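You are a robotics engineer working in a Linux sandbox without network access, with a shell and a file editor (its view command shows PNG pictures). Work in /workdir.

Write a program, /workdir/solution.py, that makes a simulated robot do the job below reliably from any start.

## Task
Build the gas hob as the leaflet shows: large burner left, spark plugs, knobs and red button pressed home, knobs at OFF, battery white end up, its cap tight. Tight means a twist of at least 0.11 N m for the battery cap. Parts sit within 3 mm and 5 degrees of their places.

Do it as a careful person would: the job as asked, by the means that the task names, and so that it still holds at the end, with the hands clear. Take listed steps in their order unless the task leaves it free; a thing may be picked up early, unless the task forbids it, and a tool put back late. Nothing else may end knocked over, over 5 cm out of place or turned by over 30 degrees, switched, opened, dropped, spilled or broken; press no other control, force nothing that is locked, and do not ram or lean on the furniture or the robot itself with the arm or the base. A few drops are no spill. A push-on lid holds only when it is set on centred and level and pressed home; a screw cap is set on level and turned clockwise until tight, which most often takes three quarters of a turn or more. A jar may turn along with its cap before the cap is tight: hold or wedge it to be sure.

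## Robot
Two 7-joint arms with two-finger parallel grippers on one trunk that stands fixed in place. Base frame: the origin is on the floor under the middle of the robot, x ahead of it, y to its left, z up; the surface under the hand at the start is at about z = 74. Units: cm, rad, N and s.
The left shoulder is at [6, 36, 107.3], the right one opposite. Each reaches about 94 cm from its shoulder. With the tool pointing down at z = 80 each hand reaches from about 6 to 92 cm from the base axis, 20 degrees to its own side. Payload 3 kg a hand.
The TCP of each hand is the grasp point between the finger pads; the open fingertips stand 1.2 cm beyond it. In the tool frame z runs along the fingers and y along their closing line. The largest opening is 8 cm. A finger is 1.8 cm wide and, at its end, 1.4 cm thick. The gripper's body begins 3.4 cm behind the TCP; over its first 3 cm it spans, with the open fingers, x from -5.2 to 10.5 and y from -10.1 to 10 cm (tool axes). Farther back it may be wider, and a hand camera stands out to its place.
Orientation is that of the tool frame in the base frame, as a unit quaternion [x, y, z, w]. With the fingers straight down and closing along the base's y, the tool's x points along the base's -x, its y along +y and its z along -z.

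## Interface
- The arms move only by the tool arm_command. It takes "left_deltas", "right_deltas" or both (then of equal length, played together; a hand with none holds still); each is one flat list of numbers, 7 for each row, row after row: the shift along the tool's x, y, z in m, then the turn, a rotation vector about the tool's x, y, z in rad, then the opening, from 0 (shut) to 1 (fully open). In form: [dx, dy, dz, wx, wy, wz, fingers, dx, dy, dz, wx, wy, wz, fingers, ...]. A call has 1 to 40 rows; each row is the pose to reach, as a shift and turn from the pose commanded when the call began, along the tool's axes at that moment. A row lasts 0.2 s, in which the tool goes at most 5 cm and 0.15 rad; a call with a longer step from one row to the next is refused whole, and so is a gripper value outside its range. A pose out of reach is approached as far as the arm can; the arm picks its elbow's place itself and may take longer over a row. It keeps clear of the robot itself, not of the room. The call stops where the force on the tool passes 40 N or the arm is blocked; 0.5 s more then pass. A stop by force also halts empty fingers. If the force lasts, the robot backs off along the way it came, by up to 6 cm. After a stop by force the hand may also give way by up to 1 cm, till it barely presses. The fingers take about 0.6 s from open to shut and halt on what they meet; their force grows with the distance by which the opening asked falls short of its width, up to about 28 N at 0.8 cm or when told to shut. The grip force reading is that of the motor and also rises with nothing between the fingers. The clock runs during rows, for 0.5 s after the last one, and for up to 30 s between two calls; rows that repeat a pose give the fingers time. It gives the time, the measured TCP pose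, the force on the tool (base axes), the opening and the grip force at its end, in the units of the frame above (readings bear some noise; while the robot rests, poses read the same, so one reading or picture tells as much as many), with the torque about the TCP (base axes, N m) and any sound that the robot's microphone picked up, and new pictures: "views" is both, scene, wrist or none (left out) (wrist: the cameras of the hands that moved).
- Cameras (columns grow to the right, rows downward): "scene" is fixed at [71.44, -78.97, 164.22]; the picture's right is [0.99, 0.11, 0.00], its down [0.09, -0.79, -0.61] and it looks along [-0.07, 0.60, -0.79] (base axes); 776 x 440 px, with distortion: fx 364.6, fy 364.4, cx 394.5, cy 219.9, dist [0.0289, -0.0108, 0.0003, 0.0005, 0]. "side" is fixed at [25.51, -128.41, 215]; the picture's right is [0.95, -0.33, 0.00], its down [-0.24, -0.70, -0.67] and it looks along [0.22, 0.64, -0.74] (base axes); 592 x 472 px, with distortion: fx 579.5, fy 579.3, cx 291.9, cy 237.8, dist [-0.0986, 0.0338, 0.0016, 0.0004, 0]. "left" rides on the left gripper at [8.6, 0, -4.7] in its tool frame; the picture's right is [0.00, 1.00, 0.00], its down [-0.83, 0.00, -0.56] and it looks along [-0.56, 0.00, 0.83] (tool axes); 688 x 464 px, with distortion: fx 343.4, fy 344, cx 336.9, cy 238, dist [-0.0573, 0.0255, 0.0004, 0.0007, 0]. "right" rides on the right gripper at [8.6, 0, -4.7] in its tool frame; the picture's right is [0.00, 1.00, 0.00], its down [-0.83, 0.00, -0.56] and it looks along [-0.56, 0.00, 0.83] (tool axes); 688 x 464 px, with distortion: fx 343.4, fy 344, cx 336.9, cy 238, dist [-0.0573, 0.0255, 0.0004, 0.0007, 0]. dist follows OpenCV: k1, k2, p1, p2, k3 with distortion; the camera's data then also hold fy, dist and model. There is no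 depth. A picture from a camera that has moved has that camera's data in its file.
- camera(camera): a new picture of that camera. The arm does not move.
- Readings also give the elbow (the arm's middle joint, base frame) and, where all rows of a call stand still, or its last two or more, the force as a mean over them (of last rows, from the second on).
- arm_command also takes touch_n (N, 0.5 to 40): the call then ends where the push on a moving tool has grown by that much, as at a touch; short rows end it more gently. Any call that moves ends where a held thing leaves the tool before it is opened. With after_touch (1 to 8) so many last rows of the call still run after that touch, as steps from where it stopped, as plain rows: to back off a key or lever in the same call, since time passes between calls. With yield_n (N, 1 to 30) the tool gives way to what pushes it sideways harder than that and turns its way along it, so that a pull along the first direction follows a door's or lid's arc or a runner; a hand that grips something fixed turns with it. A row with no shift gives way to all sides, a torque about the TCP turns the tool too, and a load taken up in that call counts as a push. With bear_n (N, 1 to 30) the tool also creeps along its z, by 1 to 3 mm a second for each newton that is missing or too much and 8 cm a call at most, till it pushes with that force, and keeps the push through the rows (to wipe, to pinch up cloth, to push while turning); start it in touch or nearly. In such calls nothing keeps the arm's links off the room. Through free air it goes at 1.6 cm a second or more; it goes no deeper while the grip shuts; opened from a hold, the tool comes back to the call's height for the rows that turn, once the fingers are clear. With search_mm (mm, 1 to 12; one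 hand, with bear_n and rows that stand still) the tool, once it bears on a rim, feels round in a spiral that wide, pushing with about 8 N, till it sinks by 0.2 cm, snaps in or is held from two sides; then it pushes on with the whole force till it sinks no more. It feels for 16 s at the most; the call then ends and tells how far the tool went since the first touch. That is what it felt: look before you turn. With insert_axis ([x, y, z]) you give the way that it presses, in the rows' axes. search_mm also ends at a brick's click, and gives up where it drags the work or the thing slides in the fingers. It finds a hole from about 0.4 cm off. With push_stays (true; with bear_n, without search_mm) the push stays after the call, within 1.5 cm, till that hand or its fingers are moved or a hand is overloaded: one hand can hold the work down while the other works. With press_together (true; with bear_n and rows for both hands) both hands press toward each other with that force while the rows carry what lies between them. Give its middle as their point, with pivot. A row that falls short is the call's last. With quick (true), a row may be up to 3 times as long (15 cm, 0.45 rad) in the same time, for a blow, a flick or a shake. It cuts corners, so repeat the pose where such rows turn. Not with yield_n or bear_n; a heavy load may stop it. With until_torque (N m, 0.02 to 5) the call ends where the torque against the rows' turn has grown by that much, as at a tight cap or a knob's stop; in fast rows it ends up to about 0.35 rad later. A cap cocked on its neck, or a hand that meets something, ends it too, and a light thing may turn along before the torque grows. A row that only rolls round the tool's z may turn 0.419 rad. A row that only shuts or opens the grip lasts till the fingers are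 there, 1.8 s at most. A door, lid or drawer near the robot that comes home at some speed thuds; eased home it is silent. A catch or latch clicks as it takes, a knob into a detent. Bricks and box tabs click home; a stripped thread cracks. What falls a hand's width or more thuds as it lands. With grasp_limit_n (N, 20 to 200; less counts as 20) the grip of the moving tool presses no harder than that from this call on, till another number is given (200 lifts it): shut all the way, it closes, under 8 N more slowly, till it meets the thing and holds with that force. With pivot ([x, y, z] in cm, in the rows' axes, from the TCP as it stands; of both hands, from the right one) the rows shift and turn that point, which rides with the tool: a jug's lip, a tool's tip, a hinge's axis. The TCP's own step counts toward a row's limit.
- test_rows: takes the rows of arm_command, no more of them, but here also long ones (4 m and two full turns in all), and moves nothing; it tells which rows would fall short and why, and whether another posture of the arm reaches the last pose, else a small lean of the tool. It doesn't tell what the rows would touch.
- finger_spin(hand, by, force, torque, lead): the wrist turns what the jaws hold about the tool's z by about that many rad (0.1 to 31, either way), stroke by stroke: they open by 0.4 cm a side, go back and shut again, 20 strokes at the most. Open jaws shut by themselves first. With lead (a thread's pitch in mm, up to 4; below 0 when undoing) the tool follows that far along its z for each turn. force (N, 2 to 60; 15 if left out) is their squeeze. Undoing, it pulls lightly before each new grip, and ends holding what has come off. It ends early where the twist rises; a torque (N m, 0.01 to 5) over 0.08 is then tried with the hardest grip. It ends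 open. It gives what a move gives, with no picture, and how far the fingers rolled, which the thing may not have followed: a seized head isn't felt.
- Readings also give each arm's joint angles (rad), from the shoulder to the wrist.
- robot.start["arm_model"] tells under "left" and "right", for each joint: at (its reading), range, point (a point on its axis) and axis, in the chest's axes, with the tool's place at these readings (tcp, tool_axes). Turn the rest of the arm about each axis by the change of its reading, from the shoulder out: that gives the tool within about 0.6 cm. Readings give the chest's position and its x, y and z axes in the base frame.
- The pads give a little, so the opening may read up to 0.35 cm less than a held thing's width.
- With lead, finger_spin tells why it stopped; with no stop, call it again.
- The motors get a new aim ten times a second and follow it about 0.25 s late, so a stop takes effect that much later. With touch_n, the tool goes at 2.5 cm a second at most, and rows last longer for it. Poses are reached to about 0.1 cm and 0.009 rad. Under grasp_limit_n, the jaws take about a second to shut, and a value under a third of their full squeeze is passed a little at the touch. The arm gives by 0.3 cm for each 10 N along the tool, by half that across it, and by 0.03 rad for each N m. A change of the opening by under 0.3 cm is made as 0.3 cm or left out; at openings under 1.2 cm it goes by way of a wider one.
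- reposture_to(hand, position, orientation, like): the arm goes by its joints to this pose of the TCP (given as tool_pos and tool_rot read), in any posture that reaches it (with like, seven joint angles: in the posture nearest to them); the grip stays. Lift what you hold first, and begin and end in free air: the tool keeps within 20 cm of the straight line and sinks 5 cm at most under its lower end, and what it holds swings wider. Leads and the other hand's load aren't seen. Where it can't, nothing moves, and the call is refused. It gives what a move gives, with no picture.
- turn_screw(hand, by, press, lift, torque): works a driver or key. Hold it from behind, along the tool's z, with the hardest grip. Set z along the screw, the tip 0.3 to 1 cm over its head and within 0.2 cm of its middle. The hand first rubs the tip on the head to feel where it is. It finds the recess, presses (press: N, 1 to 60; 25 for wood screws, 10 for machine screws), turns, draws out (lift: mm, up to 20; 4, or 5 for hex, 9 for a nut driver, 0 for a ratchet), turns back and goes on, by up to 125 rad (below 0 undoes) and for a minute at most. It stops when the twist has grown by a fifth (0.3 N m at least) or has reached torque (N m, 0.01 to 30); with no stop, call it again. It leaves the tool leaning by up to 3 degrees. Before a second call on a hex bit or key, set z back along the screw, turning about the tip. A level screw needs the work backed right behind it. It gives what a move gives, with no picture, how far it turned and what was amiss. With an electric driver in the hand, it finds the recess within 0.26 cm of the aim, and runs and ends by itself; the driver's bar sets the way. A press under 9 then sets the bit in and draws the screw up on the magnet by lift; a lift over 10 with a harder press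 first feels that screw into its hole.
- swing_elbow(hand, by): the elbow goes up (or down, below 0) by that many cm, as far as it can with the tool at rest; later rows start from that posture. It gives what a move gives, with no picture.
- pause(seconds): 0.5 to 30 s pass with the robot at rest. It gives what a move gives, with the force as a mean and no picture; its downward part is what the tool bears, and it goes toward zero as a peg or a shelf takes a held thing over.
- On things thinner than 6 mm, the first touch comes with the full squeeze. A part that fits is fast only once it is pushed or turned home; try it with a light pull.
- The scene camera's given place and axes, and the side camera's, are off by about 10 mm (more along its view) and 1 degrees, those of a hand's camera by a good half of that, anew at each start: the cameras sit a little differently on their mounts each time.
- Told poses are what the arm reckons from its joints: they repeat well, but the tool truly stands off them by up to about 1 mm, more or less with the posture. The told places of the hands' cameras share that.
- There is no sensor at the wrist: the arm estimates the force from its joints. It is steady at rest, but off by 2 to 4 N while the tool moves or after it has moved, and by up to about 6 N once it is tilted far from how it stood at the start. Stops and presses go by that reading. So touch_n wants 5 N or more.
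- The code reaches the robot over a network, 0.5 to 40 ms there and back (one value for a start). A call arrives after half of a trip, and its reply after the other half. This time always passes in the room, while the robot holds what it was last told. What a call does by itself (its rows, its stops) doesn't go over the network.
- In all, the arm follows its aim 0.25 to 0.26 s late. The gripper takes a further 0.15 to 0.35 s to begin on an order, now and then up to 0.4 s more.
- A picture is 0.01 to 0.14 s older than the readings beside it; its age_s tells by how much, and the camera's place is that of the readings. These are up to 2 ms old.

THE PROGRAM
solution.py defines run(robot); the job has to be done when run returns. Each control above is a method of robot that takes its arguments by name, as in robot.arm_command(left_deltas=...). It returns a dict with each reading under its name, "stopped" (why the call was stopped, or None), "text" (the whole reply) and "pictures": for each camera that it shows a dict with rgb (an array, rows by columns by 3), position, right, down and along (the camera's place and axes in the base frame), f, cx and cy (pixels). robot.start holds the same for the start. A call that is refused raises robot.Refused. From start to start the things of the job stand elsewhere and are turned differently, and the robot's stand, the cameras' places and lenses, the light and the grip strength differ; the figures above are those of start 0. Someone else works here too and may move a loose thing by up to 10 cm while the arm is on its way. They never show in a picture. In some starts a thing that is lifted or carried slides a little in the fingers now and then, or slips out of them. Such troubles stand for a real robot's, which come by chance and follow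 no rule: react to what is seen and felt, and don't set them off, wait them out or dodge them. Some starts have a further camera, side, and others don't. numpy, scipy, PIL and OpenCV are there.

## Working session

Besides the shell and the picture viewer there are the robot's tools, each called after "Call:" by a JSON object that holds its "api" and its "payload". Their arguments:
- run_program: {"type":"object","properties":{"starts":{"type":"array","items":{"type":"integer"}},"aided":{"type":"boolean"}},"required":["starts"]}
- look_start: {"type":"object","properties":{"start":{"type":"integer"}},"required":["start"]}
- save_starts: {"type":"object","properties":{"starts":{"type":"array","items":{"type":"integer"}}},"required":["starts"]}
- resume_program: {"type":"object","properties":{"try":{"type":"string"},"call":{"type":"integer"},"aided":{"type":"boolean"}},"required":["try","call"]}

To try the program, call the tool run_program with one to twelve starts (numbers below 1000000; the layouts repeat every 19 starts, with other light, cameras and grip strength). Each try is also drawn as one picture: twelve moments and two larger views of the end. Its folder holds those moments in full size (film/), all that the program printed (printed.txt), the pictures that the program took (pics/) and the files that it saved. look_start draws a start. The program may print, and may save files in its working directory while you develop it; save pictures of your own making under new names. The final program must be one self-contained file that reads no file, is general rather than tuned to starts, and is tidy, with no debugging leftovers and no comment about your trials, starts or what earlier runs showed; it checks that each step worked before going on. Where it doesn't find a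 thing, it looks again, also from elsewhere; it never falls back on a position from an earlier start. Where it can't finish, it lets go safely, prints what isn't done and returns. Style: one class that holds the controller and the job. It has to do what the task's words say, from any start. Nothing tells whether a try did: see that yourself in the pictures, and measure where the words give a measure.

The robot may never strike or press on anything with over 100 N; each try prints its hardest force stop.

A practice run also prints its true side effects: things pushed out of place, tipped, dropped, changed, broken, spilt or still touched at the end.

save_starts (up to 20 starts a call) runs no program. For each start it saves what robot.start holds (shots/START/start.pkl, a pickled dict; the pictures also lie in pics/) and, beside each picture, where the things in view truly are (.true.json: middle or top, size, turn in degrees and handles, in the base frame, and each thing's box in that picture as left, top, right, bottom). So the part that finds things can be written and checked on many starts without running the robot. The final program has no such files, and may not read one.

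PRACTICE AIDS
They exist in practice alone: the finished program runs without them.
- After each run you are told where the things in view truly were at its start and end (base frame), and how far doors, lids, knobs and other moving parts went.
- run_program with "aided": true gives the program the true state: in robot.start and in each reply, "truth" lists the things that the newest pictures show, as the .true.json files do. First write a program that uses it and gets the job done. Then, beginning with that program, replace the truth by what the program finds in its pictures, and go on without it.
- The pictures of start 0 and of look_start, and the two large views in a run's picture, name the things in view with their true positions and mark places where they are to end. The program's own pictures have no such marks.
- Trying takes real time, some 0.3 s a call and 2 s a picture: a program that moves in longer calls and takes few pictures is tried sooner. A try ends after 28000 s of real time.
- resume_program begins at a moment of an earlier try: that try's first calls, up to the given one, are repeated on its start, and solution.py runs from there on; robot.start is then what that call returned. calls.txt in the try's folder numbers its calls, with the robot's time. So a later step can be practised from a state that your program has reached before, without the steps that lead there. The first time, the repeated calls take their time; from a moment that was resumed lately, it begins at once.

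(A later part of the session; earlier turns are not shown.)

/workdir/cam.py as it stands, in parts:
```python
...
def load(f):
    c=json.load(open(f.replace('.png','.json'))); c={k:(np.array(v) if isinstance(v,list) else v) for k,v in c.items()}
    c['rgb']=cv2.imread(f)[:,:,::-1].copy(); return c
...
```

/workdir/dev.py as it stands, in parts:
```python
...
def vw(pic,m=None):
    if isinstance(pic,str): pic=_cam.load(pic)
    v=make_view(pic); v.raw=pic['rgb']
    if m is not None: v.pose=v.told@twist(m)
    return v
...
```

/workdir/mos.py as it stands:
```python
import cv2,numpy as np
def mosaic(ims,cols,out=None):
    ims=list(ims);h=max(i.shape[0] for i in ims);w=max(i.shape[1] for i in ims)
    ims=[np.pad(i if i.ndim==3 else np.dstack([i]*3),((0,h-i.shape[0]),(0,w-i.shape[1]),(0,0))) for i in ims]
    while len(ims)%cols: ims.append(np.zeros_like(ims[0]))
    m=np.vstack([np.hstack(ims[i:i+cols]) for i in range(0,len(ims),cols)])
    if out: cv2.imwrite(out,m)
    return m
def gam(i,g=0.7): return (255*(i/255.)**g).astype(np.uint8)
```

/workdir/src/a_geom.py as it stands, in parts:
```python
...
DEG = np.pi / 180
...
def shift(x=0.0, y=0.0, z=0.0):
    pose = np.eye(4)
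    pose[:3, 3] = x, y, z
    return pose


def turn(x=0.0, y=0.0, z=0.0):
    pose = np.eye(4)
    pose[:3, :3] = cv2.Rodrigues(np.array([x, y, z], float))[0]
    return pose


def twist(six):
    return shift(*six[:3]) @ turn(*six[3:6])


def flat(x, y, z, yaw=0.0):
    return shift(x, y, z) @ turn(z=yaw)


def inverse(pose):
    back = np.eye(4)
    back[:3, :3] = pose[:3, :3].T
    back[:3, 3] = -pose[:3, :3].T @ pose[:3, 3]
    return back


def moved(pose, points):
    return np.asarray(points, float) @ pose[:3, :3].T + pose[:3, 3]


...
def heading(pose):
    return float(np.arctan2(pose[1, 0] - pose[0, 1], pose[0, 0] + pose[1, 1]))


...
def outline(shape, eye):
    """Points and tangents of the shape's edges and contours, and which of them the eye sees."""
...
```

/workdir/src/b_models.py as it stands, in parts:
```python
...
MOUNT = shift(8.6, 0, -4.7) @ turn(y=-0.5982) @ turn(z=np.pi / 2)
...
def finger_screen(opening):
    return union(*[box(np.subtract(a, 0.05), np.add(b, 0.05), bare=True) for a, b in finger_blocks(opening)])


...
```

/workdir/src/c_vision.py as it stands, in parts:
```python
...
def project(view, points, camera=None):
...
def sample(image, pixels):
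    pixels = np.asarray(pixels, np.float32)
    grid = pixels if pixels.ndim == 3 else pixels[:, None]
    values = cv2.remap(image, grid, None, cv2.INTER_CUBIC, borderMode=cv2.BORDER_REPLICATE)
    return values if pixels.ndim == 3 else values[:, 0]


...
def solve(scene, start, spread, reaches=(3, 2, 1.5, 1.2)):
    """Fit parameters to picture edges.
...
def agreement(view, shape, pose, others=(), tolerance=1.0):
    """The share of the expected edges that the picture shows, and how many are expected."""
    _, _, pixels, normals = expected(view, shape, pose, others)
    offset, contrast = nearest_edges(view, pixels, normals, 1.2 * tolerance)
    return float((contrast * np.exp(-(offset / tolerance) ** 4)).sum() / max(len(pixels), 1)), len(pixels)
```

```bash
cd /workdir
cat >> dev.py <<'E'
exec(open('/workdir/src/b_models.py').read())
def data(s):
    out={}
    for h,tag,r,pic in pickle.load(open(glob.glob(f'/workdir/runs/00[67]_start{s}/data.pkl')[0],'rb')):
        pic['rgb']=cv2.imdecode(pic['rgb'],1);v=vw(pic);v.hand=h;v.read=r;v.opening=r[h+'_opening'];v.tool=v.told@inverse(MOUNT);out[h,tag]=v
    return out
def truth(s):
    d={}
    for f in glob.glob(f'/workdir/shots/{s%19}/pics/*.true.json'):
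        for t in json.load(open(f))['things']: d[(t['name'],tuple(t['centre']))]=t
    return list(d.values())
def truehob(s):
    t=[t for t in truth(s) if t['name']=='gas hob'][0]
    return flat(*t['centre'][:2],80.2,(t['yaw']+90)*DEG)@shift(1.56,0,0)
STARTS=[0,1,2,3,5,7,12,15,16]
E
python3 -c "
from dev import *
ims=[]
for s in STARTS:
    D=data(s)
    ims+=[cv2.resize(D[k].raw[::-1,::-1,::-1],None,fx=.45,fy=.45,interpolation=cv2.INTER_AREA) for k in [('left','sur2'),('left','sur1'),('left','sur0'),('right','over'),('right','sur1'),('right','sur2')]]
mosaic(ims,6,'v/a.png')
"
```

```text
(no output)
```

View /workdir/v/a.png

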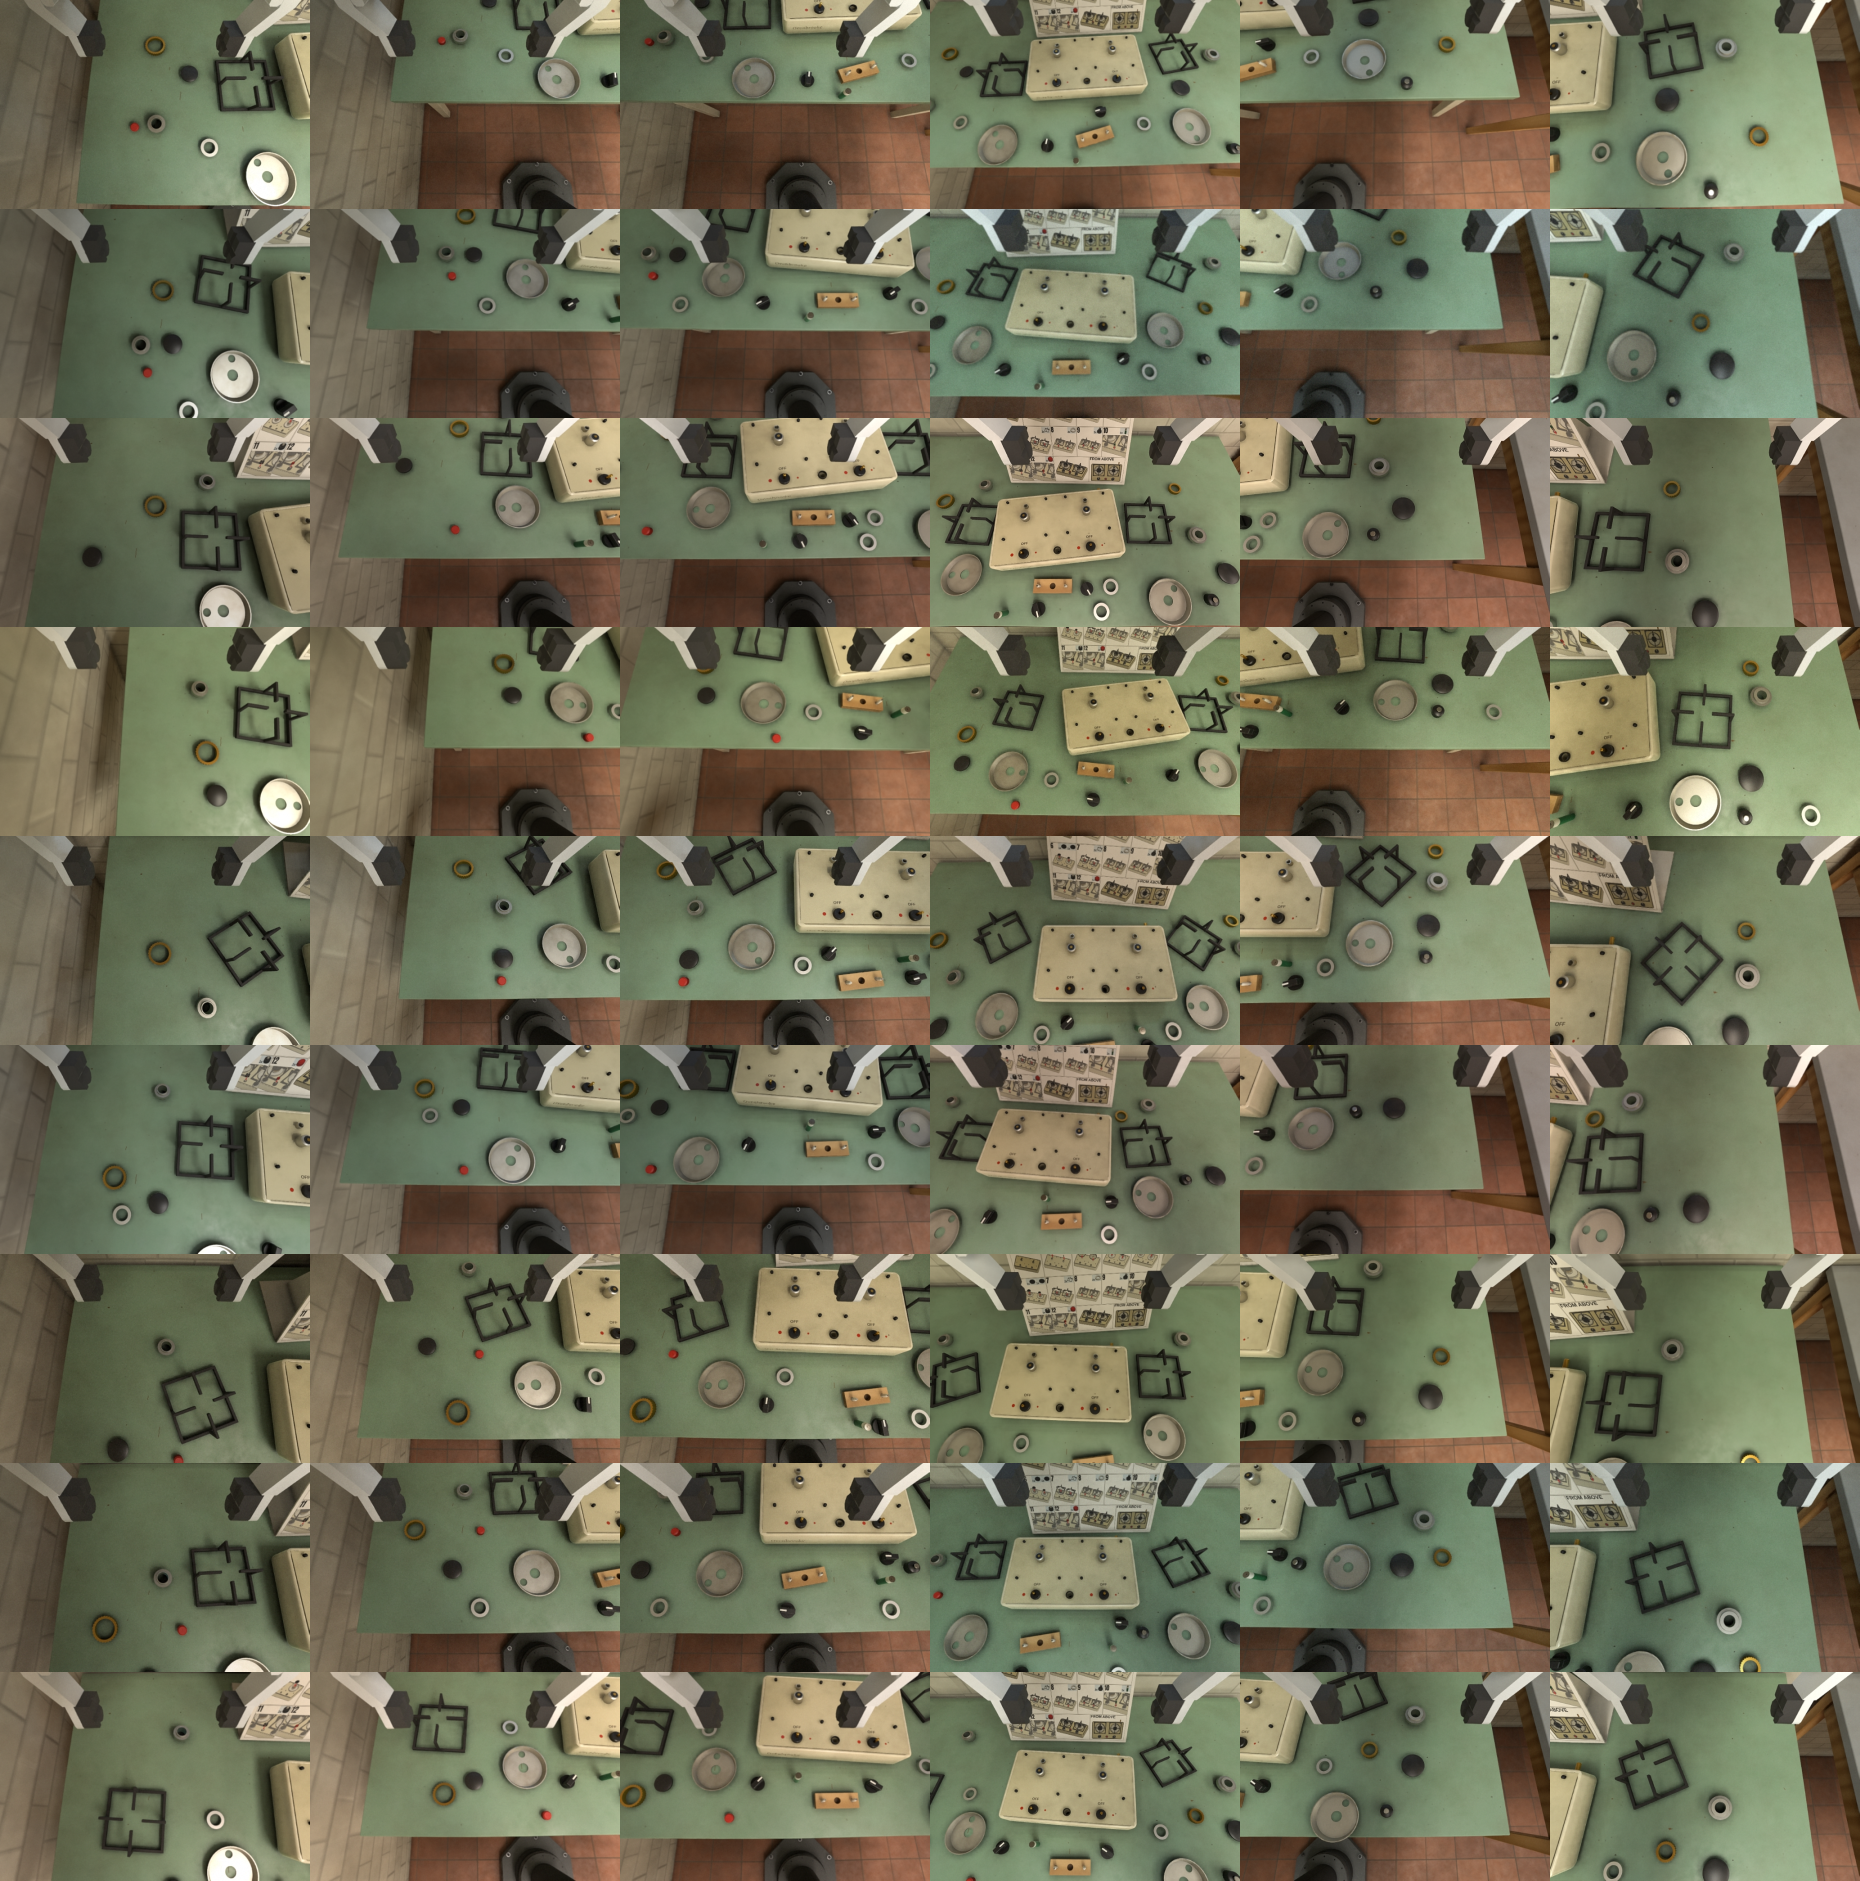

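```bash
cd /workdir
cat >> src/c_vision.py <<'E'
def clear_pixels(view):
    """Mask of the pixels that the fingers leave free."""
    mask = np.ones(view.rgb.shape[:2], np.float32)
    for shape, pose in view.screens:
        for into, corner in shape.boxes:
            points = moved(pose @ inverse(into), [corner[i, (0, 1, 2)] for i in np.ndindex(2, 2, 2)])
            cv2.fillConvexPoly(mask, cv2.convexHull(project(view, points).astype(np.int32)), 0)
    return cv2.erode(mask, np.ones((9, 9)), borderValue=0)


def from_above(view, centre, half, cell):
    """The picture laid on the level plane through centre (rows along x), and where that is known."""
    steps = np.arange(-int(half / cell), int(half / cell) + 1) * cell
    points = np.stack(np.broadcast_arrays(centre[0] + steps[:, None], centre[1] + steps, centre[2]), axis=-1)
    pixels = project(view, points)
    return sample(view.rgb, pixels), sample(view.clear, pixels) > 0.9


def edge_maps(image, known, blur):
    """Edge evidence for eight directions of the normal."""
    light = cv2.blur(image.mean(axis=2), (7, 7)) + 50
    dx, dy = (cv2.Sobel(image, cv2.CV_32F, a, b, scale=1 / 8) for a, b in ((0, 1), (1, 0)))
    xx, yy, xy = ((a * b).sum(axis=2) for a, b in ((dx, dx), (dy, dy), (dx, dy)))
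    angles = np.arange(8) * np.pi / 8
    slopes = [np.sqrt(np.maximum(xx * c * c + yy * s * s + 2 * xy * c * s, 0)) / light
              for c, s in zip(np.cos(angles).tolist(), np.sin(angles).tolist())]
    maps = []
    for k in range(8):
        lead = np.maximum(slopes[k] - slopes[(k + 4) % 8] - 0.004, 0)
        evidence = lead / (0.6 * cv2.dilate(lead, np.ones((5, 5))) + 0.4 * lead + 0.012)
        evidence = cv2.GaussianBlur(evidence, (0, 0), blur) - 0.5 * cv2.blur(evidence, (15, 15))
        maps.append(np.where(known, evidence, 0.05).astype(np.float32))
    return np.array(maps)


def scan(view, centre, radius, trials, blur=0.7, keep=1):
    """Slide each trial, a (shape, pose near centre), over the level plane; the best (score, pose) of each."""
    eye = view.pose[:3, 3]
    cell = 1.1 * np.linalg.norm(eye - centre) / view.lens[0, 0]
    prints = []
    for shape, pose in trials:
        marks, seen = outline(shape, moved(inverse(pose), eye))
        marks = marks[seen][::max(1, seen.sum() // 160)]
        ends = [moved(pose, marks[:, :3] + k * marks[:, 3:]) - eye for k in (0, 0.01)]
        a, b = ((eye + e * (centre[2] - eye[2]) / e[:, 2:] - centre)[:, :2] / cell for e in ends)
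        prints.append((np.rint(a).astype(int), np.rint(np.arctan2(*(b - a).T[::-1]) * 8 / np.pi + 4).astype(int) % 8))
    slide = int(radius / cell) + 1
    size = max(np.abs(spots).max() for spots, _ in prints)
    maps = edge_maps(*from_above(view, centre, (size + slide + 0.5) * cell, cell), blur)
    windows = np.lib.stride_tricks.sliding_window_view(maps, (2 * slide + 1,) * 2, axis=(1, 2))
    found = []
    for (spots, sides), (_, pose) in zip(prints, trials):
        score = sum(windows[k, i, j] for k, (i, j) in zip(sides, spots + size)) / len(sides)
        middle = (eye[2] - pose[2, 3]) / (eye[2] - centre[2])
        for _ in range(keep):
            i, j = np.unravel_index(score.argmax(), score.shape)
            found.append((float(score[i, j]), shift((i - slide) * cell * middle, (j - slide) * cell * middle) @ pose))
            score[max(i - 8, 0):i + 9, max(j - 8, 0):j + 9] = -1
    return found


def best_of(found):
    return max(found, key=lambda entry: entry[0])


def fit_pose(views, shape, pose, spread, others=(), reaches=(3, 2, 1.5, 1.2)):
    """Refine a pose; spread is its doubt along and about its own axes, 0 where it is known."""
    free = np.nonzero(spread)[0]

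    def posed(x):
        six = np.zeros(6)
        six[free] = x
        return pose @ twist(six)

    def scene(x):
        at = posed(x)
        return [(view, view.pose, shape, at, others) for view in views]

    return posed(solve(scene, np.zeros(len(free)), np.array(spread)[free], reaches))


def find_hob(view, guess, radius, yaws, heights):
    """The hob's pose as this picture alone shows it, and how well it fits."""
    found = []
    for height in heights:
        level = shift(z=height) @ guess
        found += scan(view, level[:3, 3], radius, [(HOB, level @ turn(z=yaw)) for yaw in yaws], blur=1.2)
    found.sort(key=lambda entry: -entry[0])
    poses = [fit_pose([view], HOB, pose, (1, 1, 1, 0.02, 0.02, 0.05), reaches=(6, 4, 3, 2, 1.5, 1.2))
             for _, pose in found[:3]]
    return best_of([(agreement(view, HOB, pose)[0], pose) for pose in poses])


E
cat >> dev.py <<'E'
def mount(v,m=np.zeros(6),screen=True):
    v.pose=v.told@twist(m);v.screens=[(finger_screen(v.opening),v.tool)] if screen else [];v.clear=clear_pixels(v);return v
E
cat > t_cal.py <<'E'
from dev import *
import time
from scipy.optimize import least_squares
out={}
for s in STARTS:
    D=data(s);t0=time.time()
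    v=mount(D['right','over'],screen=False)
    sc,H=find_hob(v,flat(68,-5,80.2),20,np.arange(-20,21,2)*DEG,(-2,0,2))
    T=truehob(s);print(s,'over',round(sc,2),(H[:3,3]-T[:3,3]).round(1),round(time.time()-t0,1),end=' | ')
    H=flat(*H[:2,3],80.2,heading(H))
    for h in HANDS:
        V=[mount(D[h,f'cal{k}'],screen=False) for k in range(7)]
        F=[find_hob(v,H,5,np.arange(-3,4,1.5)*DEG,(-2,-1,0,1,2)) for v in V]
        pts=HOB.marks[::25,:3]
        def res(x): return np.concatenate([(moved(twist(x[:6])@inverse(v.told)@P,pts)-moved(inverse(v.told)@H@flat(*x[6:]),pts)).ravel() for v,(sc,P) in zip(V,F) if sc>.3])
        x=least_squares(res,np.zeros(10),loss='soft_l1',f_scale=.1).x
        for v in V: mount(v,x[:6])
        x=solve(lambda x:[(v,shift(*x[10+3*i:13+3*i])@v.told@twist(x[:6]),HOB,H@flat(*x[6:10]),()) for i,v in enumerate(V)],np.r_[x,np.zeros(21)],np.r_[1,1,1,.1,.1,.1,1,1,1,.1,np.full(21,.02)],(4,3,2,1.5,1.2))
        out[s,h]=(x[:6],H@flat(*x[6:10]))
        print('\n   ',h,np.round([f[0] for f in F],2),x[:3].round(2),(x[3:6]/DEG).round(2),((H@flat(*x[6:10]))[:3,3]-T[:3,3]).round(2),x[10:].std().round(3),end='')
    print(' t',round(time.time()-t0,1))
pickle.dump(out,open('cal9.pkl','wb'))
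E
python3 t_cal.py
```

```text
0 over 0.79 [0.6 0.  1.2] 1.1 | 
    left [0.78 0.79 0.8  0.47 0.77 0.75 0.46] [ 0.09  0.35 -1.07] [ 0.56  0.6  -0.33] [0.08 0.06 0.13] 0.019
    right [0.77 0.75 0.69 0.84 0.77 0.81 0.8 ] [ 0.17 -0.46  0.76] [0.56 0.02 0.89] [ 0.07  0.01 -0.05] 0.013 t 14.7
1 over 0.69 [ 0.3 -0.   0.2] 1.0 | 
    left [0.55 0.72 0.52 0.82 0.54 0.82 0.5 ] [ 0.56  0.2  -0.64] [ 0.28  0.05 -0.3 ] [ 0.21 -0.06  0.1 ] 0.026
    right [0.73 0.66 0.73 0.52 0.72 0.77 0.77] [ 0.2  -0.26  0.21] [ 0.14 -0.22 -0.01] [-0.08  0.07 -0.09] 0.016 t 17.0
2 over 0.82 [ 0.1 -0.2 -0.3] 1.3 | 
    left [0.79 0.74 0.8  0.85 0.74 0.83 0.81] [-0.54 -0.46 -0.46] [-0.15  0.05  0.34] [0.11 0.12 0.04] 0.013
    right [0.83 0.8  0.74 0.86 0.73 0.86 0.83] [ 0.26 -0.32 -0.32] [-0.55 -0.1   0.04] [ 0.03  0.01 -0.02] 0.013 t 17.7
3 over 0.82 [-0.1 -0.3 -0.1] 1.0 | 
    left [0.78 0.4  0.83 0.37 0.38 0.81 0.35] [ 0.41 -0.05  0.42] [ 0.46 -0.32 -0.57] [ 0.1  -0.03  0.03] 0.018
    right [0.81 0.79 0.73 0.85 0.7  0.83 0.82] [0.21 0.02 0.  ] [-0.12  0.03 -0.14] [ 0.03  0.03 -0.  ] 0.015 t 14.7
5 over 0.76 [ 0.  -0.7  0.1] 0.9 | 
    left [0.81 0.75 0.78 0.86 0.73 0.84 0.81] [-0.17  0.01 -0.45] [ 0.32 -0.59  0.33] [ 0.05 -0.05  0.09] 0.014
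    right [0.78 0.73 0.69 0.84 0.73 0.82 0.81] [0.58 0.18 0.16] [ 0.25 -0.11  0.85] [ 0.06 -0.12 -0.05] 0.007 t 15.1
7 over 0.79 [-0.8  0.9  0.8] 1.2 | 
    left [0.8  0.78 0.72 0.85 0.55 0.82 0.81] [-0.62 -0.38 -0.52] [ 0.18 -0.03 -0.15] [-0.15  0.1  -0.01] 0.008
    right [0.78 0.72 0.81 0.5  0.73 0.83 0.6 ] [-0.66 -0.09  1.1 ] [-0.58 -0.34  0.22] [ 0.    0.01 -0.06] 0.011 t 18.2
12 over 0.8 [ 0.4  0.3 -0.6] 1.0 | 
    left [0.52 0.77 0.77 0.85 0.74 0.65 0.82] [-0.01 -0.42 -0.9 ] [-0.08  0.35 -0.08] [-0.02  0.03  0.07] 0.01
    right [0.8  0.71 0.79 0.53 0.51 0.82 0.38] [-0.19  0.36 -0.64] [ 0.69 -0.21  0.62] [ 0.05  0.01 -0.01] 0.009 t 13.2
15 over 0.76 [-0.1 -0.6  0.4] 1.2 | 
    left [0.79 0.69 0.75 0.51 0.54 0.82 0.79] [0.2  0.73 0.59] [-0.32  0.    0.29] [ 0.01 -0.01  0.08] 0.009
    right [0.79 0.74 0.44 0.85 0.44 0.83 0.62] [ 0.31 -0.14  0.6 ] [-0.29  0.27 -0.09] [ 0.13 -0.07 -0.06] 0.011 t 13.4
16 over 0.8 [ 0.  -0.5 -0.3] 0.9 | 
    left [0.77 0.74 0.73 0.45 0.65 0.82 0.54] [ 0.18  0.22 -0.84] [-0.26 -0.08  0.16] [0.03 0.06 0.16] 0.011
    right [0.81 0.73 0.79 0.84 0.73 0.85 0.56] [ 0.24  0.15 -0.24] [0.02 0.2  0.09] [ 0.03 -0.05 -0.03] 0.007 t 13.1
```

```bash
cd /workdir && ls && cat src/a_geom.py src/b_models.py
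```

```text
ba0.py
ba1.py
cal4.pkl
cal9.pkl
cam.py
col.py
dev.py
hob4.pkl
lib.py
m_hob.py
m_more.py
m_parts.py
mos.py
pics
runs
shots
side.py
solution.py
src
start0
summ.py
t_cal.py
v
from types import SimpleNamespace as Record

import cv2
import numpy as np
from scipy.spatial.transform import Rotation

# Lengths are in cm, angles in rad, poses are 4 x 4 matrices.
DEG = np.pi / 180


# ---------------------------------------------------------------- poses

def shift(x=0.0, y=0.0, z=0.0):
    pose = np.eye(4)
    pose[:3, 3] = x, y, z
    return pose


def turn(x=0.0, y=0.0, z=0.0):
    pose = np.eye(4)
    pose[:3, :3] = cv2.Rodrigues(np.array([x, y, z], float))[0]
    return pose


def twist(six):
    return shift(*six[:3]) @ turn(*six[3:6])


def flat(x, y, z, yaw=0.0):
    return shift(x, y, z) @ turn(z=yaw)


def inverse(pose):
    back = np.eye(4)
    back[:3, :3] = pose[:3, :3].T
    back[:3, 3] = -pose[:3, :3].T @ pose[:3, 3]
    return back


def moved(pose, points):
    return np.asarray(points, float) @ pose[:3, :3].T + pose[:3, 3]


def rotvec(pose):
    return Rotation.from_matrix(pose[:3, :3]).as_rotvec()


def heading(pose):
    return float(np.arctan2(pose[1, 0] - pose[0, 1], pose[0, 0] + pose[1, 1]))


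def lean(pose):
    return float(np.arccos(np.clip(pose[2, 2], -1, 1)))


def wrap(angle, period=2 * np.pi):
    return (angle + period / 2) % period - period / 2


def apart(a, b):
    return float(np.linalg.norm(a[:2, 3] - b[:2, 3]))


def unit(vectors):
    return vectors / np.maximum(np.linalg.norm(vectors, axis=-1, keepdims=True), 1e-9)


# ---------------------------------------------------------------- solid models

def circle(x, y, z, r):
    """Points and tangents of a level circle."""
    count = 20 if r < 0.62 else 40 if r < 1.67 else 64 if r < 4 else 100
    a = (np.arange(count) + 0.5) * 2 * np.pi / count
    return np.c_[x + r * np.cos(a), y + r * np.sin(a), np.full(count, z), -np.sin(a), np.cos(a), 0 * a]


def line(a, b, count):
    """Points and tangents of a straight edge."""
    a, b = np.array(a, float), np.array(b, float)
    along = (np.arange(count)[:, None] + 0.5) / count
    return np.c_[a + along * (b - a), np.tile(unit(b - a), (count, 1))]


def lathe(profile, rims=None, at=(0.0, 0.0)):
    """A solid of revolution; the (r, z) profile runs up the outside, and rims lists its sharp corners."""
    profile = np.array(profile, float)
    rims = range(len(profile)) if rims is None else rims
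    marks = [circle(*at, profile[i, 1], profile[i, 0]) for i in rims if profile[i, 0] > 0]
    return Record(lathes=[(np.array(at, float), profile)], boxes=[], marks=np.vstack(marks + [np.zeros((0, 6))]))


def box(low, high, pose=np.eye(4), spacing=0.4, bare=False):
    corner = np.array([low, high], float)
    marks = [np.zeros((0, 6))]
    for axis in range(0 if bare else 3):
        count = int(np.ceil((corner[1, axis] - corner[0, axis]) / spacing + 0.37))
        for i, j in np.ndindex(2, 2):
            ends = np.zeros((2, 3))
            ends[:, axis] = corner[:, axis]
            ends[:, (axis + 1) % 3] = corner[i, (axis + 1) % 3]
            ends[:, (axis + 2) % 3] = corner[j, (axis + 2) % 3]
            marks.append(line(*moved(pose, ends), count))
    return Record(lathes=[], boxes=[(inverse(pose), corner)], marks=np.vstack(marks))


def drawn(*marks):
    """Edges without a solid: prints and holes."""
    return Record(lathes=[], boxes=[], marks=np.vstack(marks))


def union(*shapes):
    return Record(lathes=[a for s in shapes for a in s.lathes], boxes=[a for s in shapes for a in s.boxes],
                  marks=np.vstack([s.marks for s in shapes]))


def hidden(shape, points, eye, skip=0.1):
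    """Which of the points the shape hides from the eye; all in the shape's frame."""
    way = unit(eye - points)
    blocked = np.zeros(len(points), bool)
    with np.errstate(all="ignore"):
        for at, profile in shape.lathes:
            middle = np.r_[at, (profile[:, 1].max() + profile[:, 1].min()) / 2]
            bound = np.hypot(profile[:, 0].max(), np.ptp(profile[:, 1]) / 2)
            near = np.nonzero(np.linalg.norm(np.cross(middle - points, way), axis=1) < bound)[0]
            p, d = points[near] - np.r_[at, 0], way[near]
            (r0, z0), (r1, z1) = profile.T, np.roll(profile, -1, axis=0).T
            level = np.abs(z1 - z0) < 1e-6
            t = (z0[level] - p[:, 2:]) / d[:, 2:]
            r = np.hypot(p[:, :1] + t * d[:, :1], p[:, 1:2] + t * d[:, 1:2])
            hit = ((t > skip) & ((r - r0[level]) * (r - r1[level]) < 0)).any(axis=1)
            r0, z0, r1, z1 = r0[~level], z0[~level], r1[~level], z1[~level]
            slope = (r1 - r0) / (z1 - z0)
            r, grow = r0 + slope * (p[:, 2:] - z0), slope * d[:, 2:]
            a = (d[:, :2] ** 2).sum(1, keepdims=True) - grow ** 2
            b = (p[:, :2] * d[:, :2]).sum(1, keepdims=True) - r * grow
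            root = np.sqrt(b * b - a * ((p[:, :2] ** 2).sum(1, keepdims=True) - r * r))
            for t in ((-b + root) / a, (-b - root) / a):
                z = p[:, 2:] + t * d[:, 2:]
                hit |= ((t > skip) & ((z - z0) * (z - z1) < 0)).any(axis=1)
            blocked[near] |= hit
        for into, corner in shape.boxes:
            p, d = moved(into, points), way @ into[:3, :3].T
            t0, t1 = (corner[0] - p) / d, (corner[1] - p) / d
            enter, leave = np.minimum(t0, t1).max(axis=1), np.maximum(t0, t1).min(axis=1)
            blocked |= leave > np.maximum(enter, 0) + skip / 4
    return blocked


def outline(shape, eye):
    """Points and tangents of the shape's edges and contours, and which of them the eye sees."""
    marks, seen = [shape.marks], [np.ones(len(shape.marks), bool)]
    for at, profile in shape.lathes:
        dx, dy = eye[:2] - at
        for (r0, z0), (r1, z1) in zip(profile[:-1], profile[1:]):
            if z1 - z0 < 0.33:
                continue
            cosine = (r0 + (r1 - r0) / (z1 - z0) * (eye[2] - z0)) / max(np.hypot(dx, dy), 1e-6)
            count = int(np.ceil((z1 - z0) / 0.16 + 0.37))
            for side in (-1, 1):
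                a = np.arctan2(dy, dx) + side * np.arccos(np.clip(cosine, -1, 1))
                out = np.array([np.cos(a), np.sin(a)])
                marks.append(line([*(at + (r0 + 0.002) * out), z0], [*(at + (r1 + 0.002) * out), z1], count))
                seen.append(np.full(count, abs(cosine) < 0.9))
    marks = np.vstack(marks)
    seen = np.concatenate(seen) & ~hidden(shape, marks[:, :3], eye)
    seen &= np.abs((marks[:, 3:] * unit(eye - marks[:, :3])).sum(axis=1)) < 0.95
    return marks, seen


# ---------------------------------------------------------------- the robot's hand

HANDS = {"left": 1, "right": -1}
DOWN = np.diag([-1.0, 1.0, -1.0, 1.0])
MOUNT = shift(8.6, 0, -4.7) @ turn(y=-0.5982) @ turn(z=np.pi / 2)
FULL_OPENING = 8.0
FINGERTIP = 1.2


def aim(yaw=0.0, tilt=0.0, roll=0.0):
    """Tool orientation; a positive tilt points the fingers away from the camera's side."""
    return turn(z=yaw) @ turn(y=-tilt) @ turn(x=roll) @ DOWN


def finger_blocks(opening):
    gap = opening / 2
    blocks = [((-0.9, gap, -0.7), (0.9, gap + 1.45, FINGERTIP)),
              ((-1.0, gap + 0.7, -1.7), (1.0, gap + 2.1, -0.7)),
              ((-1.1, gap + 1.2, -3.4), (1.1, gap + 2.75, -1.7))]
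    return blocks + [((a[0], -b[1], a[2]), (b[0], -a[1], b[2])) for a, b in blocks]


def finger_screen(opening):
    return union(*[box(np.subtract(a, 0.05), np.add(b, 0.05), bare=True) for a, b in finger_blocks(opening)])


BODY_BLOCKS = [((-2.2, -10.2, -5.0), (2.2, 10.2, -3.4)), ((-3.2, -10.4, -11.0), (3.2, 10.4, -5.0)),
               ((-5.4, -2.2, -8.5), (-2.8, 2.2, -4.2)), ((7.0, -1.8, -8.5), (11.0, 1.8, -4.2)),
               ((3.0, -0.8, -10.0), (8.0, 0.8, -6.5)), ((-6.0, -6.0, -26.0), (6.0, 6.0, -10.0))]

# ---------------------------------------------------------------- the hob and its parts

# The hob's frame lies on its top plate between the burners, with x to the back and y to the left.
PLATE = 6.2
BURNER, SOCKET, SPINDLE, PEG = 8.8, 3.7, -10.39, 5.82


def hob_model():
    pieces = [lathe([(0.79, 0), (1.01, 0), (1.01, 0.36), (0.9, 0.54), (0.79, 0.54)], (0, 1, 2, 4), (SPINDLE, 0))]
    for y in (BURNER, -BURNER):
        pieces += [lathe([(0, 0), (0.385, 0), (0.385, 0.38), (0.14, 0.69), (0, 0.69)], (1, 3), (a * PEG, y + b * PEG))
                   for a in (-1, 1) for b in (-1, 1)]
        pieces += [lathe([(0, 0), (1.2, 0), (1.2, 1.59), (0.88, 1.81), (0, 1.81)], None, (0, y)),
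                   lathe([(0, 0), (0.65, 0), (0.65, 0.64), (0.56, 0.81), (0.5, 0.81), (0.36, 0.66), (0.36, 0.1),
                          (0, 0.1)], (1, 4), (SOCKET, y)),
                   lathe([(0, 0), (1.29, 0), (1.29, 0.52), (1.1, 0.7), (0.3, 0.7), (0.3, 2.08), (0.2, 2.18), (0, 2.18)],
                         (1, 2, 4, 5), (SPINDLE, y)),
                   drawn(circle(SPINDLE, y + 3.15, 0, 0.37), circle(SPINDLE, y - 3.15, 0, 0.21))]
    return union(*pieces)


HOB = hob_model()
```

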